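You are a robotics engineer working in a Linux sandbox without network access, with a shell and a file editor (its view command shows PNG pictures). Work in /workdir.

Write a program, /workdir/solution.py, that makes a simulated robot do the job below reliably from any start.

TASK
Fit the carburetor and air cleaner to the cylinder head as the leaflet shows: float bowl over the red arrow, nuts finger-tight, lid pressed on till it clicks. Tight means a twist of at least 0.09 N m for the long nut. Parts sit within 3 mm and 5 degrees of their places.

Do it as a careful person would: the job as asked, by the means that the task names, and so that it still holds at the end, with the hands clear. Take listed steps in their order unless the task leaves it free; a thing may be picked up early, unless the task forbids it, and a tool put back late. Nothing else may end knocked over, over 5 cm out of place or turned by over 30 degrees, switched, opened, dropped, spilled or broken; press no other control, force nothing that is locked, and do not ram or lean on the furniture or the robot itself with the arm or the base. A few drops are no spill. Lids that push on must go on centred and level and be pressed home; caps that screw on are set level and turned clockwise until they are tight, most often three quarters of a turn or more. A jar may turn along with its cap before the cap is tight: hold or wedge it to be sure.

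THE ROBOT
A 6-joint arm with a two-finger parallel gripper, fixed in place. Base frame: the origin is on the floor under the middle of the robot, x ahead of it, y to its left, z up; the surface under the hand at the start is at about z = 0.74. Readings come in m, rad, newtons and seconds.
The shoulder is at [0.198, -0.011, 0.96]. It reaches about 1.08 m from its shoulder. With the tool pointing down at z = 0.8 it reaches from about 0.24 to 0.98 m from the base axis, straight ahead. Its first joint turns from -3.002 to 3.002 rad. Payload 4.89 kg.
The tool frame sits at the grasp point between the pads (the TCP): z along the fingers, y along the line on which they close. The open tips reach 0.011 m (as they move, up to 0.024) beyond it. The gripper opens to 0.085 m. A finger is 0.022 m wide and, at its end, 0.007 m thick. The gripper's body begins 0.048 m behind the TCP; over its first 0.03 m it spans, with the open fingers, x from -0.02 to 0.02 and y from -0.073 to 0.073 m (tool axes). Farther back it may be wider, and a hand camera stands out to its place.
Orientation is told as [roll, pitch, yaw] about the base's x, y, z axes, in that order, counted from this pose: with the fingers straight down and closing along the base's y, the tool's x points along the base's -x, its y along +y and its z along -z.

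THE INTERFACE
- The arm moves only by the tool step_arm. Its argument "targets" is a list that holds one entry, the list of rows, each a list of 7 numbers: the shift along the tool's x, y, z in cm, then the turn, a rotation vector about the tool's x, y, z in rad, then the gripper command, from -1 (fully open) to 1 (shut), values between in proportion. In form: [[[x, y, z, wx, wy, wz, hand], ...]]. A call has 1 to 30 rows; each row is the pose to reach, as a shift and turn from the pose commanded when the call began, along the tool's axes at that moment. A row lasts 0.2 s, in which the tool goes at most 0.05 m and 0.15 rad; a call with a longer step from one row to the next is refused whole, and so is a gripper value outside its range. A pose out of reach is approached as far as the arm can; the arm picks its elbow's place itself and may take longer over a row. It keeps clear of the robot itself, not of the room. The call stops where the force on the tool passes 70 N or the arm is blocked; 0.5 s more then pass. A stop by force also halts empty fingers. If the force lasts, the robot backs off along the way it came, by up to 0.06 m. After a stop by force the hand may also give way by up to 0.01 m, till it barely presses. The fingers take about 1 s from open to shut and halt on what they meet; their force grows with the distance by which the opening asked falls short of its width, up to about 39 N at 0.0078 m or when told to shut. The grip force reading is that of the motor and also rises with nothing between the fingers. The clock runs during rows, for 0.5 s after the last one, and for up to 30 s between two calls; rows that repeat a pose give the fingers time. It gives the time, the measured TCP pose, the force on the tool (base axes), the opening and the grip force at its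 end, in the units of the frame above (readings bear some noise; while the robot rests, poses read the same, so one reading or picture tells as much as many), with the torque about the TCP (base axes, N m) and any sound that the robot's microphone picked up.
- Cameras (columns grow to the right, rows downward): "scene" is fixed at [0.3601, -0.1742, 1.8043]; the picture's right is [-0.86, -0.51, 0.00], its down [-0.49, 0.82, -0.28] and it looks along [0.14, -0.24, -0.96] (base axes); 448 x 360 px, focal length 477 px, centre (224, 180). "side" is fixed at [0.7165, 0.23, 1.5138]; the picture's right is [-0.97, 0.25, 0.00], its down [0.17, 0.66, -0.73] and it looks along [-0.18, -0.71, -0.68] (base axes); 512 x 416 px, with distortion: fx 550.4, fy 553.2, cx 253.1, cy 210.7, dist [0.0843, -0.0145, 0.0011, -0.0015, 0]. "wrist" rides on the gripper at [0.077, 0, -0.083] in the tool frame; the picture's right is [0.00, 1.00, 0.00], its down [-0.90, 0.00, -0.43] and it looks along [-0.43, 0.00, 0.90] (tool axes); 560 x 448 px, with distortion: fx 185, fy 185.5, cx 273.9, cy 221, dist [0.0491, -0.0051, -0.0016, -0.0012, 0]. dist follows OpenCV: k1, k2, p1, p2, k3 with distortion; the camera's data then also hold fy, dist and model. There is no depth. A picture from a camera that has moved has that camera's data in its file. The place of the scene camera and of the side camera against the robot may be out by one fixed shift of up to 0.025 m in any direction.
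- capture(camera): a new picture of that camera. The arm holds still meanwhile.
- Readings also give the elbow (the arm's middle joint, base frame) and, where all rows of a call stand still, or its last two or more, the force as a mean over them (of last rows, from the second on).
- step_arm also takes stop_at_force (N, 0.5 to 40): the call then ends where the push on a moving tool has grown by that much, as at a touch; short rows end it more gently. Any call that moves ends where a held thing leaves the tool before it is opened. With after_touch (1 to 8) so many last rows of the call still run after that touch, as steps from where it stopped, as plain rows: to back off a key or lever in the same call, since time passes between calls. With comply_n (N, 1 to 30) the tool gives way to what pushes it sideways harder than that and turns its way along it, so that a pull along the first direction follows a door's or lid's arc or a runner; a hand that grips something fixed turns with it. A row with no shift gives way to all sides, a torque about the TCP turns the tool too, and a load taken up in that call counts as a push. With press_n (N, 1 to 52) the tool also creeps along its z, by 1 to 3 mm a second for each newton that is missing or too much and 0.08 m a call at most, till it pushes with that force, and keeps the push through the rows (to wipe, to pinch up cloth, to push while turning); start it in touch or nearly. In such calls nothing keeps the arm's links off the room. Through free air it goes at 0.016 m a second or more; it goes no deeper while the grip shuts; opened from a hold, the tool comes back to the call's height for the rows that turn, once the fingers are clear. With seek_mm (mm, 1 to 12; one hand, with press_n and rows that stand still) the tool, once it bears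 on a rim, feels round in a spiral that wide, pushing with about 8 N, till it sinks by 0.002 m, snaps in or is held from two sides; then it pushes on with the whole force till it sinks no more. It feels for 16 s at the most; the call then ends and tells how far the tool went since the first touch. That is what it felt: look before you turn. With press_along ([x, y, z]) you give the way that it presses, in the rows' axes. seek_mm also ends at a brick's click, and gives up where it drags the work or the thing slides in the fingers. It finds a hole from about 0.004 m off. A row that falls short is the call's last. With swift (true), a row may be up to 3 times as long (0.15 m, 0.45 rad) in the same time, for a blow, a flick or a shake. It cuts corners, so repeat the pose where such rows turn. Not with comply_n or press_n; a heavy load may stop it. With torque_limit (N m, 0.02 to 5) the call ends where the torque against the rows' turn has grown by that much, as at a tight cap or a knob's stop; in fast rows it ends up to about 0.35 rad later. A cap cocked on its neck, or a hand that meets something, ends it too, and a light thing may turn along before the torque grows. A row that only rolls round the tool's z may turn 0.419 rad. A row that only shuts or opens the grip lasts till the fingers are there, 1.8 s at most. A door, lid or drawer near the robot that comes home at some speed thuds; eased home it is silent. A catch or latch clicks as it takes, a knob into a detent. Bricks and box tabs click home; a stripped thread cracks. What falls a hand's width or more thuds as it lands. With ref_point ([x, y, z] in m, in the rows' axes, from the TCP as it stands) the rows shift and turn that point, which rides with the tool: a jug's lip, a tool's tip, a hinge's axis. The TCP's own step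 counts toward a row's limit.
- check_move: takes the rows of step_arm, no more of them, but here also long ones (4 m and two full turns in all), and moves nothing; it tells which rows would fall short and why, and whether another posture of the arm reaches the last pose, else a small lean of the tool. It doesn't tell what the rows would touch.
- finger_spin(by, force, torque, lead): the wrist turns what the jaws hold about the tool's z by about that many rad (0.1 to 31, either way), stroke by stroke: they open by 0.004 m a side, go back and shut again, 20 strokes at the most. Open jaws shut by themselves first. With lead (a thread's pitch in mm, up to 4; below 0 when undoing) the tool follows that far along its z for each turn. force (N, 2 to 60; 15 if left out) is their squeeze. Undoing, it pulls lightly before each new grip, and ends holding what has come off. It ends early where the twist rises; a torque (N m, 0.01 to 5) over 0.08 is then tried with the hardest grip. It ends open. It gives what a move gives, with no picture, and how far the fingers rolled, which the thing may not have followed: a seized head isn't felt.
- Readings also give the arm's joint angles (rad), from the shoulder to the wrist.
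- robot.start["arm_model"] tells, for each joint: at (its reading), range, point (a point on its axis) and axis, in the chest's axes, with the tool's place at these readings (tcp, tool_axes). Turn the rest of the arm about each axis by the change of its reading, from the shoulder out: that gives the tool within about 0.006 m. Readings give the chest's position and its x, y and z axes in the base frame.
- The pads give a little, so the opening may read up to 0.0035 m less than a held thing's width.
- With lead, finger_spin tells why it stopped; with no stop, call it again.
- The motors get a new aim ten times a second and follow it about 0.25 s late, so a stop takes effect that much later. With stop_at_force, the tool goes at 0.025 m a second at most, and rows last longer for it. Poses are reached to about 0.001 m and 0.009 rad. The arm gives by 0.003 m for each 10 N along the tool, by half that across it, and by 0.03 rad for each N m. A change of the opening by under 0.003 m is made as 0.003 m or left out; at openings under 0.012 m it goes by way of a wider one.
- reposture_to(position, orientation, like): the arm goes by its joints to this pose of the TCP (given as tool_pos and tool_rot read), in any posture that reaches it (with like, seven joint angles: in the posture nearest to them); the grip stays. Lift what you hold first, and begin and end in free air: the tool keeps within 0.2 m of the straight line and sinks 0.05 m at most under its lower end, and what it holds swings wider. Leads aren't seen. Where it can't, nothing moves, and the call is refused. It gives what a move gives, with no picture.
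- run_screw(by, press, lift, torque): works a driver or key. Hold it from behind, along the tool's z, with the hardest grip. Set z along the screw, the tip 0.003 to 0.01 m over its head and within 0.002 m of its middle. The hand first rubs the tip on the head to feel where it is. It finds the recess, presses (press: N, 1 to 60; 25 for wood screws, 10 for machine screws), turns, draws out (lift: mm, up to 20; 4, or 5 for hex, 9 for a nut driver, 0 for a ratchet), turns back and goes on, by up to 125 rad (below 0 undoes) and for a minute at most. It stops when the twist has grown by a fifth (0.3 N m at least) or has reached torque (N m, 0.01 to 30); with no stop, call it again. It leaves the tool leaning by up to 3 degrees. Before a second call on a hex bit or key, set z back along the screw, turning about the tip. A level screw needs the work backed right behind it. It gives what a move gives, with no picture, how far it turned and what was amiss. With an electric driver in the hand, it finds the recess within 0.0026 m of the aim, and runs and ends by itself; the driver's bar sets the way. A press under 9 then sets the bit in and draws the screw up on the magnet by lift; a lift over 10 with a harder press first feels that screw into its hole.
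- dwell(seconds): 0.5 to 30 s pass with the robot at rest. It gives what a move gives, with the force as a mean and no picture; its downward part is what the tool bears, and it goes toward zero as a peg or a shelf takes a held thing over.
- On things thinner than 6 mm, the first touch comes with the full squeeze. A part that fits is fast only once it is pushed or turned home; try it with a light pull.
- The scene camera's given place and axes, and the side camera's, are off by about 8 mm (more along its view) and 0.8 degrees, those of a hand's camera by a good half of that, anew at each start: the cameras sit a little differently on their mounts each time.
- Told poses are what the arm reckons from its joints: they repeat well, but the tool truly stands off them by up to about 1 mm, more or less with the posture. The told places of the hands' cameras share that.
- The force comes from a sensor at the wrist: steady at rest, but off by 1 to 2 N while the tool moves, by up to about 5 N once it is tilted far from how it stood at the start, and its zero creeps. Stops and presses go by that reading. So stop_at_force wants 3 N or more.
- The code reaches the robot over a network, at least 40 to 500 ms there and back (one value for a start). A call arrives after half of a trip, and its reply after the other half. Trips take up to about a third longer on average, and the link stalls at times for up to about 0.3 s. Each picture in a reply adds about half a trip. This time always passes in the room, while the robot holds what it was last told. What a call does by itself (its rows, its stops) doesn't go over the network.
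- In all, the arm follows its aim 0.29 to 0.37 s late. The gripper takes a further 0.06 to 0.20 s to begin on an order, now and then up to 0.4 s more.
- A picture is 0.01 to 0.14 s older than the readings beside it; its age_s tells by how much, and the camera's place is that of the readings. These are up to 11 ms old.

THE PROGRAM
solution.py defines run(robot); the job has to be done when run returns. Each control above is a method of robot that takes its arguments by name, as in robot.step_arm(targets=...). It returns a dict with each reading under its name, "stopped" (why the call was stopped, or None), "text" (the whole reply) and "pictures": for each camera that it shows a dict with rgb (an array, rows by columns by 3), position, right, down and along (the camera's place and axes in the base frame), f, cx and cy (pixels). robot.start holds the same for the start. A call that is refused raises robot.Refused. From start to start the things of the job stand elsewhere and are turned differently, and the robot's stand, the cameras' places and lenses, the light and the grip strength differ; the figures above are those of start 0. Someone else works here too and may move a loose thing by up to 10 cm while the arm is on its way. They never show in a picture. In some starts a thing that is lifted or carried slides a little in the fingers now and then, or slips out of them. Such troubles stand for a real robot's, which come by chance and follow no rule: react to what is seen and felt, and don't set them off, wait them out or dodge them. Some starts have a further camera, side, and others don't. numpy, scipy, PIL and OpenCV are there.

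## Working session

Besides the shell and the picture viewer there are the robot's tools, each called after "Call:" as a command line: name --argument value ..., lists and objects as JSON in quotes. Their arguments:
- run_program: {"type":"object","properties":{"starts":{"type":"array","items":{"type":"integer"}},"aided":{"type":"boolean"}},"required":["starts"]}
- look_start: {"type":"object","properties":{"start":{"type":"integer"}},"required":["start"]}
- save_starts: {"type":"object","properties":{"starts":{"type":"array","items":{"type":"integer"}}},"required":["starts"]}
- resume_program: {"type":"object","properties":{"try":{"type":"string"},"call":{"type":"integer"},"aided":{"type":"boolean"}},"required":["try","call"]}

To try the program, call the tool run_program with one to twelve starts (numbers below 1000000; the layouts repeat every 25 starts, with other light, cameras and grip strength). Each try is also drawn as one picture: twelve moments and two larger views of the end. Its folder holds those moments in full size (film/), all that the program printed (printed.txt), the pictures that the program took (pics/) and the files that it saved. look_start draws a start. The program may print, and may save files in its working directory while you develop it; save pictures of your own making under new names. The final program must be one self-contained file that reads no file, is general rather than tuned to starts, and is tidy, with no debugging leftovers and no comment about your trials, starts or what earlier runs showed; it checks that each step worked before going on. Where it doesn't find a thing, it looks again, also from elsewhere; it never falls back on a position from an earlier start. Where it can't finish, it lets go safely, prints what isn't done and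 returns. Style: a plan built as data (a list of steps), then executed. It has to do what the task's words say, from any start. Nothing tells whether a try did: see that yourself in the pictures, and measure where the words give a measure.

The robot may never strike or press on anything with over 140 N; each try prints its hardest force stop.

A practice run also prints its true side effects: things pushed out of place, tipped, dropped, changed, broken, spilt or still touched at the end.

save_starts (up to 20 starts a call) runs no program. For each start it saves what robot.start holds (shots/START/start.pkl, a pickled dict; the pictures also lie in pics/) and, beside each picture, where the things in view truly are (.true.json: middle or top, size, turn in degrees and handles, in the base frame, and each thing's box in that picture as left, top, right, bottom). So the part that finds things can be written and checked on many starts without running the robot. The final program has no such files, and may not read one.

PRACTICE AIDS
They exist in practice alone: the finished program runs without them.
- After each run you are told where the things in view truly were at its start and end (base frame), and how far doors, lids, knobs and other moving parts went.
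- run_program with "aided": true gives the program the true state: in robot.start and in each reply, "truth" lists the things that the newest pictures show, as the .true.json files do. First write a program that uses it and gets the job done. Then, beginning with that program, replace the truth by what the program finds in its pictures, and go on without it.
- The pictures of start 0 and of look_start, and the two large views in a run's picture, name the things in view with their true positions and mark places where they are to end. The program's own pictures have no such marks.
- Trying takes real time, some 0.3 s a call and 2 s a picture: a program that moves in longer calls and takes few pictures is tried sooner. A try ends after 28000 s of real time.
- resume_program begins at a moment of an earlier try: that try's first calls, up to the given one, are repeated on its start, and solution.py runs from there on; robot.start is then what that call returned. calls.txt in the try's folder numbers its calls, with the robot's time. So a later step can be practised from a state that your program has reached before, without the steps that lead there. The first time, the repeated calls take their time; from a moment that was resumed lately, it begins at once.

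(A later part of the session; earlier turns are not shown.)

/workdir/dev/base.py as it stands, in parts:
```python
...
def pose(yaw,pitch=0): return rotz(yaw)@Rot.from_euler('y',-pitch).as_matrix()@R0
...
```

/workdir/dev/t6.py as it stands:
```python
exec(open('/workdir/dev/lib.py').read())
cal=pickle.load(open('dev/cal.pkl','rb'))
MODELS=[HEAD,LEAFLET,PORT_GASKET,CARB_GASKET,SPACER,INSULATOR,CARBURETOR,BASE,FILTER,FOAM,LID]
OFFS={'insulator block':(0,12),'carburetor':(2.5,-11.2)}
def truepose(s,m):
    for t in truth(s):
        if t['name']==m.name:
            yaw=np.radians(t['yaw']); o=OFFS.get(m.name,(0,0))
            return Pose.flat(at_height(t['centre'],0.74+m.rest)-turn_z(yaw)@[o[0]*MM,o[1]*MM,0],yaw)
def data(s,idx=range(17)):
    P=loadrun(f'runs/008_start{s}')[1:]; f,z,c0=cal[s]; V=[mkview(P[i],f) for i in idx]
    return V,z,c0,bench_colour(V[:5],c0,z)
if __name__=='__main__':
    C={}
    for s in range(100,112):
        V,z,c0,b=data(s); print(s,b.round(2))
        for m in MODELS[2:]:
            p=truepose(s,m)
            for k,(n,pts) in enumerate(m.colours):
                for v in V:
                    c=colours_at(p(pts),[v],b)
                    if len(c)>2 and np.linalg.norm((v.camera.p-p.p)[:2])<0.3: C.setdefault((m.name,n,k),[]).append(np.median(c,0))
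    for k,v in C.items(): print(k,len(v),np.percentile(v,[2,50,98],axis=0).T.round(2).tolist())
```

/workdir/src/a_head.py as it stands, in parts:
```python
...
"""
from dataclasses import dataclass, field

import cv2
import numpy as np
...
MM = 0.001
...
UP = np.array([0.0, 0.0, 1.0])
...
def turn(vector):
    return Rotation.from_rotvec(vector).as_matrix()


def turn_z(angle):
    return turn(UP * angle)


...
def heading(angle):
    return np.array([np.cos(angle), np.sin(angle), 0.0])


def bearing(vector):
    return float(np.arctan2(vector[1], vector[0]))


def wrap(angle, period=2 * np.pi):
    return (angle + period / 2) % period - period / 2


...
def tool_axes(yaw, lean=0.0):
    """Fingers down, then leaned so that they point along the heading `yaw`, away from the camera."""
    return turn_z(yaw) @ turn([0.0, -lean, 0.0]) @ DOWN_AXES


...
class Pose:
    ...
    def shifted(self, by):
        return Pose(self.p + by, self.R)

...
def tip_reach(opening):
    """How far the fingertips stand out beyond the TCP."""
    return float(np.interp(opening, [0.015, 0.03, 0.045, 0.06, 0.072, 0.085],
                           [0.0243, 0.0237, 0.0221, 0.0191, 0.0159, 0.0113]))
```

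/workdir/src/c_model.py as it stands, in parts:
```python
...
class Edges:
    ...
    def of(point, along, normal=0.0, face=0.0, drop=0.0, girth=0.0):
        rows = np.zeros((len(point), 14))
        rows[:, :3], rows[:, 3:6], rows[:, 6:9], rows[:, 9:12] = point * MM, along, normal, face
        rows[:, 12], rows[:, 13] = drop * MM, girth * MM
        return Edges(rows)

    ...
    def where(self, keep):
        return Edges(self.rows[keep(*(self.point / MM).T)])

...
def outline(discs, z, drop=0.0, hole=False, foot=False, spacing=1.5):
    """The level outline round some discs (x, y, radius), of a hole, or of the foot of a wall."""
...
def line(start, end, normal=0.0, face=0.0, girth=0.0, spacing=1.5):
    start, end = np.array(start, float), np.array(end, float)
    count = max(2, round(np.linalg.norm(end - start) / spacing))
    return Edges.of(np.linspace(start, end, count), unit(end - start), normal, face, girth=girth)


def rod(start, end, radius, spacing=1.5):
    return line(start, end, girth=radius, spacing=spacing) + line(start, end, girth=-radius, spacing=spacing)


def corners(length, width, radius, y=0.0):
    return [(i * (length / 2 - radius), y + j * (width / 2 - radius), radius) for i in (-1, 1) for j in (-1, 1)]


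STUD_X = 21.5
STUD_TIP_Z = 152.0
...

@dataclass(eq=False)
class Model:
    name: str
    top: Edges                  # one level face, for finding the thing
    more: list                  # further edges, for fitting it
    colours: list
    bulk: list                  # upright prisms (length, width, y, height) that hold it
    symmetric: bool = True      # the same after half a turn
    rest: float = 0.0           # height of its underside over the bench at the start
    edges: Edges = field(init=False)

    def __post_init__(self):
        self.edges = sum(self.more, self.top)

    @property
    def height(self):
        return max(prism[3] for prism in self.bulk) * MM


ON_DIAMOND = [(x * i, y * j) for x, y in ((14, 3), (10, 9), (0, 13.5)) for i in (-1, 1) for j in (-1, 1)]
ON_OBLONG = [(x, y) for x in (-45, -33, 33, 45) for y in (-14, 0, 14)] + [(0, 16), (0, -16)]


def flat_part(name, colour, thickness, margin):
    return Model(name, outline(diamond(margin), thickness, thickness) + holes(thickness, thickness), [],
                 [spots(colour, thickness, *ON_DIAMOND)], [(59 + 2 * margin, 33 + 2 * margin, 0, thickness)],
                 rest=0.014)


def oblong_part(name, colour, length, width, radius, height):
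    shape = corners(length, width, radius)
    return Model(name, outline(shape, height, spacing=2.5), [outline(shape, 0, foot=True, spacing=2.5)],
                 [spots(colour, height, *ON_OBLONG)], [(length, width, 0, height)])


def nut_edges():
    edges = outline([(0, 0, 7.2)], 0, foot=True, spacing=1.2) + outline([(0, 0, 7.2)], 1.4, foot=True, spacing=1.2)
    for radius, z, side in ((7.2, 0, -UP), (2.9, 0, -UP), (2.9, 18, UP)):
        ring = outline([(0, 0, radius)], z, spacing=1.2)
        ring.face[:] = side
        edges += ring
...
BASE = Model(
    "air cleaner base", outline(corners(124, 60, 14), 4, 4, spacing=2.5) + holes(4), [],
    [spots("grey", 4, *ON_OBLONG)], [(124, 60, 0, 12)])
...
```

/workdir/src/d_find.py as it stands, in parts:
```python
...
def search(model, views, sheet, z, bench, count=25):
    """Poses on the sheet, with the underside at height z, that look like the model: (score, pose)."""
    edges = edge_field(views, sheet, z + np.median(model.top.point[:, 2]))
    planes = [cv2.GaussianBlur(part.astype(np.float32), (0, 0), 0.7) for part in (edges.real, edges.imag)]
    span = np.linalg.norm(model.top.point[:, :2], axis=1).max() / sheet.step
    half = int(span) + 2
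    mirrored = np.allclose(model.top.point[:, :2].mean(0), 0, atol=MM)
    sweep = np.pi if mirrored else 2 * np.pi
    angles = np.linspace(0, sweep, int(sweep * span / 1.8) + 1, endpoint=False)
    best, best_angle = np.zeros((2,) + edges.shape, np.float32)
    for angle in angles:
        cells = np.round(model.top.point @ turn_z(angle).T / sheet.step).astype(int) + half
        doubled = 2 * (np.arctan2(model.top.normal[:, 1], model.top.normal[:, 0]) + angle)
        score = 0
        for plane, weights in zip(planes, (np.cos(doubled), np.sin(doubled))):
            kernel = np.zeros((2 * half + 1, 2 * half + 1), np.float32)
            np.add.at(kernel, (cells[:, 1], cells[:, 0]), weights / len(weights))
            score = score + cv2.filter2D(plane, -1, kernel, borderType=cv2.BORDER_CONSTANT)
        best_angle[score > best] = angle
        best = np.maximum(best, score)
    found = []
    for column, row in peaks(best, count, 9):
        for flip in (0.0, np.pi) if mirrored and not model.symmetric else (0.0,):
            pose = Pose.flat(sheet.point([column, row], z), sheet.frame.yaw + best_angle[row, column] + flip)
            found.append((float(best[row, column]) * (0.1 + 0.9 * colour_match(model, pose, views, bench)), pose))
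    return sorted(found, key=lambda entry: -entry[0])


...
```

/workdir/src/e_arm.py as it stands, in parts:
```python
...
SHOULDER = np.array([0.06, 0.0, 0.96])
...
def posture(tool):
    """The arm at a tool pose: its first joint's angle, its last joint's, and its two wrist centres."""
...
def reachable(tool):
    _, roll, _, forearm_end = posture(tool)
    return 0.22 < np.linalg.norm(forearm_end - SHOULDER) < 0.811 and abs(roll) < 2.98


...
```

```bash
cd /workdir && python3 - <<'E'
s=open('src/c_model.py').read()
a=s.index('STUD_X = 21.5')
s=s[:a]+'''@dataclass
class Block:
    """A box that the hand must keep out of."""
    pose: Pose
    half: np.ndarray

    def at(self, pose):
        return Block(pose @ self.pose, self.half)

    def distance(self, points):
        beyond = np.abs((points - self.pose.p) @ self.pose.R) - self.half
        return np.linalg.norm(np.maximum(beyond, 0), axis=-1) + np.minimum(beyond.max(-1), 0)

    def points(self):
        return self.pose(self.half * np.array(list(product((-1, 0, 1), repeat=3))))


def block(length, width, height, y=0.0, z=0.0, lean=0.0):
    foot = Pose(MM * np.array([0, y, z]), turn([-lean, 0, 0]))
    return Block(foot @ Pose.flat(UP * height * MM / 2, 0), MM * np.array([length, width, height]) / 2)


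@dataclass
class Pinch:
    """A way to hold a part: the line on which the fingers close, and where the pads touch it."""
    across: float               # degrees from the part's x
    width: float
    touch: tuple
    floor: float                # the fingers reach down to this height
    fits: bool = True           # else it only serves to bring the part to a better place


@dataclass(eq=False)
class Model:
    name: str
    top: Edges                  # edges at about one height, for finding the thing
    more: list                  # further edges, for fitting it
    colours: list               # (colour, points that show it)
    bulk: list                  # blocks that hold it
    pinches: list = ()
    symmetric: bool = True      # the same after half a turn
    rest: float = 0.0           # height of its underside over the bench at the start
    squeeze: float = 0.004      # how far under its width the fingers are told to go

    def __post_init__(self):
        self.edges = sum(self.more, self.top)
        self.points = np.vstack([piece.points() for piece in self.bulk])


# Colours as (brightness, red over green, blue over green), in logs against the bench's own colour:
# the middle of the range and its half width.
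COLOURS = {
    "blue": ((0.2, -0.56, 0.5), (0.9, 0.3, 0.3)),
    "red": ((0.05, 0.58, -0.02), (0.8, 0.3, 0.2)),
    "brass": ((0.3, -0.04, -0.38), (1.0, 0.15, 0.22)),
    "brown": ((-0.1, 0.2, -0.06), (0.8, 0.22, 0.2)),
    "metal": ((0.4, -0.17, 0.12), (0.9, 0.11, 0.14)),
    "grey": ((0.05, -0.18, 0.17), (0.65, 0.1, 0.1)),
    "black": ((-0.55, -0.15, 0.15), (0.65, 0.1, 0.11)),
    "orange": ((0.1, 0.47, -0.54), (0.7, 0.25, 0.3)),
    "yellow": ((0.3, -0.05, -0.65), (0.7, 0.14, 0.3)),
    "beige": ((0.4, -0.08, -0.08), (0.6, 0.1, 0.13)),
    "paper": ((0.8, -0.13, 0.05), (0.5, 0.1, 0.15)),
}

STUD_X = 21.5
STUD_TIP_Z = 152.0
PORT_Z = 64.0
ON_DIAMOND = [(x * i, y * j) for x, y in ((14, 3), (10, 9), (0, 13.5)) for i in (-1, 1) for j in (-1, 1)]
ON_OBLONG = [(x, y) for x in (-45, -33, 33, 45) for y in (-14, 0, 14)] + [(0, 16), (0, -16)]
NUT_LYING = Pose(MM * np.array([9, 0, 7.2]), turn([0, -np.radians(93), 0]) @ turn_z(np.pi / 2))


def spots(colour, z, *places):
    return colour, MM * np.array([(x, y, z) for x, y in places])


def diamond(margin=0.0):
    return [(0, 0, 16.9 + margin), (STUD_X, 0, 7.9 + margin), (-STUD_X, 0, 7.9 + margin)]


def holes(z):
    return (outline([(0, 0, 10)], z, hole=True) + outline([(STUD_X, 0, 3.6)], z, hole=True, spacing=1.0)
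            + outline([(-STUD_X, 0, 3.6)], z, hole=True, spacing=1.0))


def side_pinches(width, z, floor):
    return [Pinch(90, width, (x, 0, z), floor, fits=x == 0) for x in (0, -20, 20, -38, 38)]


def flat_part(name, colour, thickness, margin):
    length = 58.8 + 2 * margin
    return Model(name, outline(diamond(margin), thickness, thickness) + holes(thickness), [],
                 [spots(colour, thickness, *ON_DIAMOND)], [block(length, 33.8 + 2 * margin, thickness)],
                 [Pinch(0, length, (0, 0, thickness / 2), thickness - 7)], rest=0.014)


def oblong_part(name, colour, length, width, radius, height, floor, **rest):
    shape = corners(length, width, radius)
    return Model(name, outline(shape, height, spacing=2.5), [outline(shape, 0, foot=True, spacing=2.5)],
                 [spots(colour, height, *ON_OBLONG)], [block(length, width, height)],
                 side_pinches(width, (floor + height) / 2 + 2, floor), **rest)


def nut_edges():
    """Drawn standing on its flange, then laid on its side with the flange toward +x."""
    edges = outline([(0, 0, 7.2)], 0, foot=True, spacing=1.0) + outline([(0, 0, 7.2)], 1.4, foot=True, spacing=1.0)
    for radius, z, side in ((7.2, 0, -UP), (2.9, 0, -UP), (2.9, 18, UP)):
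        ring = outline([(0, 0, radius)], z, spacing=1.2)
        ring.face[:] = side
        edges += ring
    for angle in np.arange(6) * np.pi / 3:
        one, other, flat = 6.8 * heading(angle), 6.8 * heading(angle + np.pi / 3), heading(angle + np.pi / 6)
        edges += line(one + 3 * UP, one + 17 * UP, face=flat) + line(other + 3 * UP, other + 17 * UP, face=flat)
        edges += line(one + 17.8 * UP, other + 17.8 * UP, face=flat) + line(one + 17.8 * UP, other + 17.8 * UP, face=UP)
    edges.rows[:, :12] = (edges.rows[:, :12].reshape(-1, 4, 3) @ NUT_LYING.R.T).reshape(-1, 12)
    edges.point += NUT_LYING.p
    return edges


PORT_GASKET = flat_part("port gasket", "blue", 1.5, 1.3)
CARB_GASKET = flat_part("carburetor gasket", "red", 1.5, 1.3)
SPACER = flat_part("spacer plate", "brass", 4.0, 0.0)
INSULATOR = Model(
    "insulator block", outline(diamond(), 14) + holes(14),
    [outline(diamond(), 0, foot=True).where(lambda x, y, z: y < 5),
     outline(corners(60, 28, 5.5, y=27), 3, 3).where(lambda x, y, z: y > 22)],
    [spots("brown", 14, *ON_DIAMOND), spots("brown", 3, (-20, 32), (0, 33), (20, 32))],
    [block(58.8, 33.8, 14), block(60, 28, 3, y=27)],
    [Pinch(0, 58.8, (0, 0, 11), 3.5)] + [Pinch(across, 33.8, (0, 0, 11), 4.5, False) for across in (66, 90, 114)],
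    symmetric=False)
CARBURETOR = Model(
    "carburetor", outline(diamond(), 52) + holes(52), [rod((0, -25, 26), (0, -39, 26), 21.2)],
    [spots("metal", 52, *ON_DIAMOND), spots("brass", 44, (-6, -34), (0, -31), (6, -34), (0, -37))],
    [block(58.8, 44, 52, y=5), block(46, 32, 48, y=-33)],
    [Pinch(0, 58.8, (0, 0, 48), 36), Pinch(0, 42.4, (0, -35, 26), 17, False)], symmetric=False)
BASE = Model(
    "air cleaner base", outline(corners(124, 60, 14), 4, 4, spacing=2.5).where(lambda x, y, z: z > 0) + holes(4),
    [outline(corners(116.5, 52.3, 11.2), 12, spacing=2.5), outline(corners(111.5, 47.3, 8.8), 12, hole=True, spacing=2.5)],
    [spots("grey", 4, *ON_OBLONG)], [block(124, 60, 12)], side_pinches(60, 3.5, 0.8))
FILTER = oblong_part("pleated filter", "orange", 109.5, 45.4, 9.5, 28, 12)
FOAM = oblong_part("foam pad", "yellow", 108, 44, 9.5, 9, 1.2, squeeze=0.008)
LID = oblong_part("air cleaner lid", "black", 124.3, 60, 14.5, 43, 20)
NUT = Model(
    "long nut", nut_edges().where(lambda x, y, z: z > 10), [nut_edges().where(lambda x, y, z: z <= 10)],
    [spots("metal", 12.7, *product((-6, -2, 2, 5), (-1.5, 1.5)))], [block(18, 14, 14)],
    [Pinch(90, 13.8, (-4, 0, 6.5), 1.3)], symmetric=False, squeeze=0.008)
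HEAD = Model(
    "cylinder head",
    outline(corners(155.5, 143.4, 0.5, y=-4.4), 18, spacing=4)
    + outline([(0, -73.3, 0.1), (-18.7, -46.3, 0.1), (18.7, -46.3, 0.1)], 18),
    [outline([(x, y, 4)], 18.5) for x in (-67.2, 67.2) for y in (-64.8, 57)]
    + [outline([(0, 0, 9.8)], PORT_Z, hole=True)]
    + [rod((x, 0, PORT_Z + 6), (x, 0, STUD_TIP_Z - 3), 2.8) + outline([(x, 0, 2.6)], STUD_TIP_Z, spacing=0.7)
       for x in (-STUD_X, STUD_X)],
    [spots("red", 18, (0, -60), (-6, -53), (6, -53)),
     spots("beige", 18, (-40, -62), (40, -62), (-55, -45), (55, -45), (-55, 60), (55, 60))],
    [block(156, 144, 18, y=-4), block(132, 82, PORT_Z, y=6), block(50, 7, STUD_TIP_Z)], symmetric=False)
LEAFLET = Model(
    "leaflet", line((-210, 0, 0), (210, 0, 0), normal=(0, -1, 0), spacing=4), [],
    [("paper", MM * np.array([(x, y, 2 * y) for x in (-195, -120, 0, 30, 195) for y in (5, 20)]))],
    [block(424, 20, 300, y=8, lean=0.47), block(424, 70, 265, y=160)], symmetric=False)
STAND = block(38, 66, 14, z=-14)


'''
s=s.replace('''outline(corners(124, 60, 14), 4, 4, spacing=2.5).where(lambda x, y, z: z > 0)''','outline(corners(124, 60, 14), 4, 4, spacing=2.5)')
open('src/c_model.py','w').write(s)
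s=open('src/a_head.py').read()
s=s.replace('from dataclasses import dataclass, field\n','from dataclasses import dataclass\nfrom itertools import product\n')
open('src/a_head.py','w').write(s)
s=open('src/d_find.py').read()
s=s.replace('doubled = 2 * (np.arctan2(model.top.normal[:, 1], model.top.normal[:, 0]) + angle)','doubled = 2 * (np.arctan2(model.top.along[:, 1], model.top.along[:, 0]) + angle) + np.pi')
open('src/d_find.py','w').write(s)
E
cat > src/f_plan.py <<'E'
# ---------------------------------------------------------------- room to move

def finger_balls(opening):
    """Balls (x, y, z, radius) that fill the fingers, in the tool frame."""
    gap, tip = opening / 2 / MM, tip_reach(opening) / MM
    return MM * np.array([(x, side * (gap + radius), tip - back, radius) for side in (-1, 1)
                          for back, radius in ((3.5, 3.7), (11, 4.2), (20, 5), (31, 7))
                          for x in (radius - 11, 0, 11 - radius)])


def body_balls(opening):
    gap, tip = opening / 2 / MM, tip_reach(opening) / MM
    knuckles = [(x, side * y, z, radius) for side in (-1, 1) for x in (-7, 7)
                for y, z, radius in ((gap + 11, tip - 46, 12), (gap / 2 + 30, -42, 13), (58, -62, 14), (20, -62, 14))]
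    trunk = [(0, 0, z, 40) for z in (-92, -130, -170, -205)]
    return MM * np.array(knuckles + trunk + [(82, 0, -94, 21), (55, 0, -110, 20), (-46, 0, -66, 18), (-46, 0, -88, 18)])


def clearance(tool, opening, blocks, floor, held=None):
    """The least distance of arm, hand and held points from the blocks; of all but the fingers from the floor."""
    _, _, wrist, forearm_end = posture(tool)
    fingers, body = finger_balls(opening), body_balls(opening)
    carried = np.zeros((0, 3)) if held is None else tool(held)
    links = np.linspace(wrist, forearm_end, 4)
    centres = np.vstack([tool(body[:, :3]), links, tool(fingers[:, :3]), carried])
    radii = np.concatenate([body[:, 3], [0.058] * 4, fingers[:, 3], np.zeros(len(carried))])
    over_floor = (centres[:, 2] - radii - floor)[:len(body) + 4].min()
    return min([over_floor] + [(piece.distance(centres) - radii).min() for piece in blocks])


@dataclass
class Grasp:
    tool: Pose                  # in the part's frame
    pinch: Pinch
    cost: float

    @property
    def width(self):
        return self.pinch.width * MM

    @property
    def opening(self):
        return self.width + 0.014


def grasps(model, floor):
    """All ways to hold a part without reaching below `floor`, the plainest first."""
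    found = []
    for pinch, side, lean in product(model.pinches, (-1, 1), np.radians(np.arange(-60, 61, 7.5))):
        axes = tool_axes(np.radians(pinch.across) + side * np.pi / 2, lean)
        sine, cosine = abs(np.sin(lean)), np.cos(lean)
        cover = max(MM * (pinch.touch[2] - pinch.floor), 0) - max(floor - MM * pinch.floor, 0)
        inward = min(0.011, cover / (2 * sine + 1e-9))
        on_pad = [np.sign(lean) * (0.011 - inward), 0, tip_reach(pinch.width * MM) - (cover - inward * sine) / cosine]
        cost = abs(lean) + 0.1 * (lean > 0) + 0.01 * abs(pinch.touch[0])
        found.append(Grasp(Pose(MM * np.array(pinch.touch) - axes @ on_pad, axes), pinch, cost))
    return sorted(found, key=lambda grasp: grasp.cost)


E
cat > dev/t11.py <<'E'
exec(open('/workdir/dev/t6.py').read().split("if __name__")[0])
for s in range(25):
    P={m:truepose(s,m) for m in MODELS[2:]}
    for m,p in P.items():
        d=p.p-SHOULDER; r=np.hypot(*d[:2])
        blocks=[b.at(q) for n,q in P.items() if n is not m for b in n.bulk]
        ok=[g for g in grasps(m,0.7405-p.p[2]) if reachable(p@g.tool) and reachable((p@g.tool).shifted(UP*0.04)) and clearance(p@g.tool,g.opening,blocks,0.74)>0.003]
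        if not ok or ok[0].cost>0.01:
            f=[g for g in ok if g.pinch.fits]
            print(s,f'{m.name:18s} r={r:.3f} {np.degrees(wrap(p.yaw-bearing(d))):.0f}','fit:',f and round(f[0].cost,2),'any:',ok and (round(ok[0].cost,2),ok[0].pinch), 'best stretch %.3f'%min(np.linalg.norm(posture(p@g.tool)[3]-SHOULDER) for g in grasps(m,0.7405-p.p[2])))
E
python3 dev/t11.py
```

```text
1 insulator block    r=0.996 -161 fit: [] any: (np.float64(0.39), Pinch(across=90, width=33.8, touch=(0, 0, 11), floor=4.5, fits=False)) best stretch 0.733
1 air cleaner lid    r=0.915 -39 fit: 0.13 any: (np.float64(0.13), Pinch(across=90, width=60, touch=(0, 0, 33.5), floor=20, fits=True)) best stretch 0.672
3 air cleaner lid    r=0.986 -75 fit: [] any: [] best stretch 0.848
4 carburetor         r=0.912 30 fit: 0.13 any: (np.float64(0.13), Pinch(across=0, width=58.8, touch=(0, 0, 48), floor=36, fits=True)) best stretch 0.737
5 carburetor         r=1.065 126 fit: [] any: [] best stretch 0.829
6 carburetor         r=1.018 135 fit: 0.79 any: (np.float64(0.79), Pinch(across=0, width=58.8, touch=(0, 0, 48), floor=36, fits=True)) best stretch 0.796
7 insulator block    r=1.026 141 fit: [] any: (np.float64(0.62), Pinch(across=114, width=33.8, touch=(0, 0, 11), floor=4.5, fits=False)) best stretch 0.771
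7 carburetor         r=0.980 68 fit: 0.39 any: (np.float64(0.39), Pinch(across=0, width=58.8, touch=(0, 0, 48), floor=36, fits=True)) best stretch 0.732
8 insulator block    r=0.920 -43 fit: 0.13 any: (np.float64(0.13), Pinch(across=0, width=58.8, touch=(0, 0, 11), floor=3.5, fits=True)) best stretch 0.669
12 carburetor         r=0.925 13 fit: 0.26 any: (np.float64(0.26), Pinch(across=0, width=58.8, touch=(0, 0, 48), floor=36, fits=True)) best stretch 0.794
14 spacer plate       r=0.932 -141 fit: 0.13 any: (np.float64(0.13), Pinch(across=0, width=58.8, touch=(0, 0, 2.0), floor=-3.0, fits=True)) best stretch 0.740
15 foam pad           r=0.991 160 fit: 0.39 any: (np.float64(0.39), Pinch(across=90, width=44, touch=(0, 0, 7.1), floor=1.2, fits=True)) best stretch 0.708
17 air cleaner lid    r=1.030 -64 fit: [] any: [] best stretch 0.855
19 carburetor gasket  r=0.887 -115 fit: 0.13 any: (np.float64(0.13), Pinch(across=0, width=61.4, touch=(0, 0, 0.75), floor=-5.5, fits=True)) best stretch 0.648
19 spacer plate       r=0.946 -114 fit: 0.13 any: (np.float64(0.13), Pinch(across=0, width=58.8, touch=(0, 0, 2.0), floor=-3.0, fits=True)) best stretch 0.703
20 insulator block    r=0.931 144 fit: 0.13 any: (np.float64(0.13), Pinch(across=0, width=58.8, touch=(0, 0, 11), floor=3.5, fits=True)) best stretch 0.673
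20 carburetor         r=1.003 130 fit: 0.52 any: (np.float64(0.52), Pinch(across=0, width=58.8, touch=(0, 0, 48), floor=36, fits=True)) best stretch 0.773
23 insulator block    r=0.970 82 fit: 0.36 any: (np.float64(0.36), Pinch(across=0, width=58.8, touch=(0, 0, 11), floor=3.5, fits=True)) best stretch 0.713
23 air cleaner lid    r=0.922 -108 fit: 0.13 any: (np.float64(0.13), Pinch(across=90, width=60, touch=(0, 0, 33.5), floor=20, fits=True)) best stretch 0.767
24 carburetor gasket  r=0.647 -111 fit: 0.26 any: (np.float64(0.26), Pinch(across=0, width=61.4, touch=(0, 0, 0.75), floor=-5.5, fits=True)) best stretch 0.405
```

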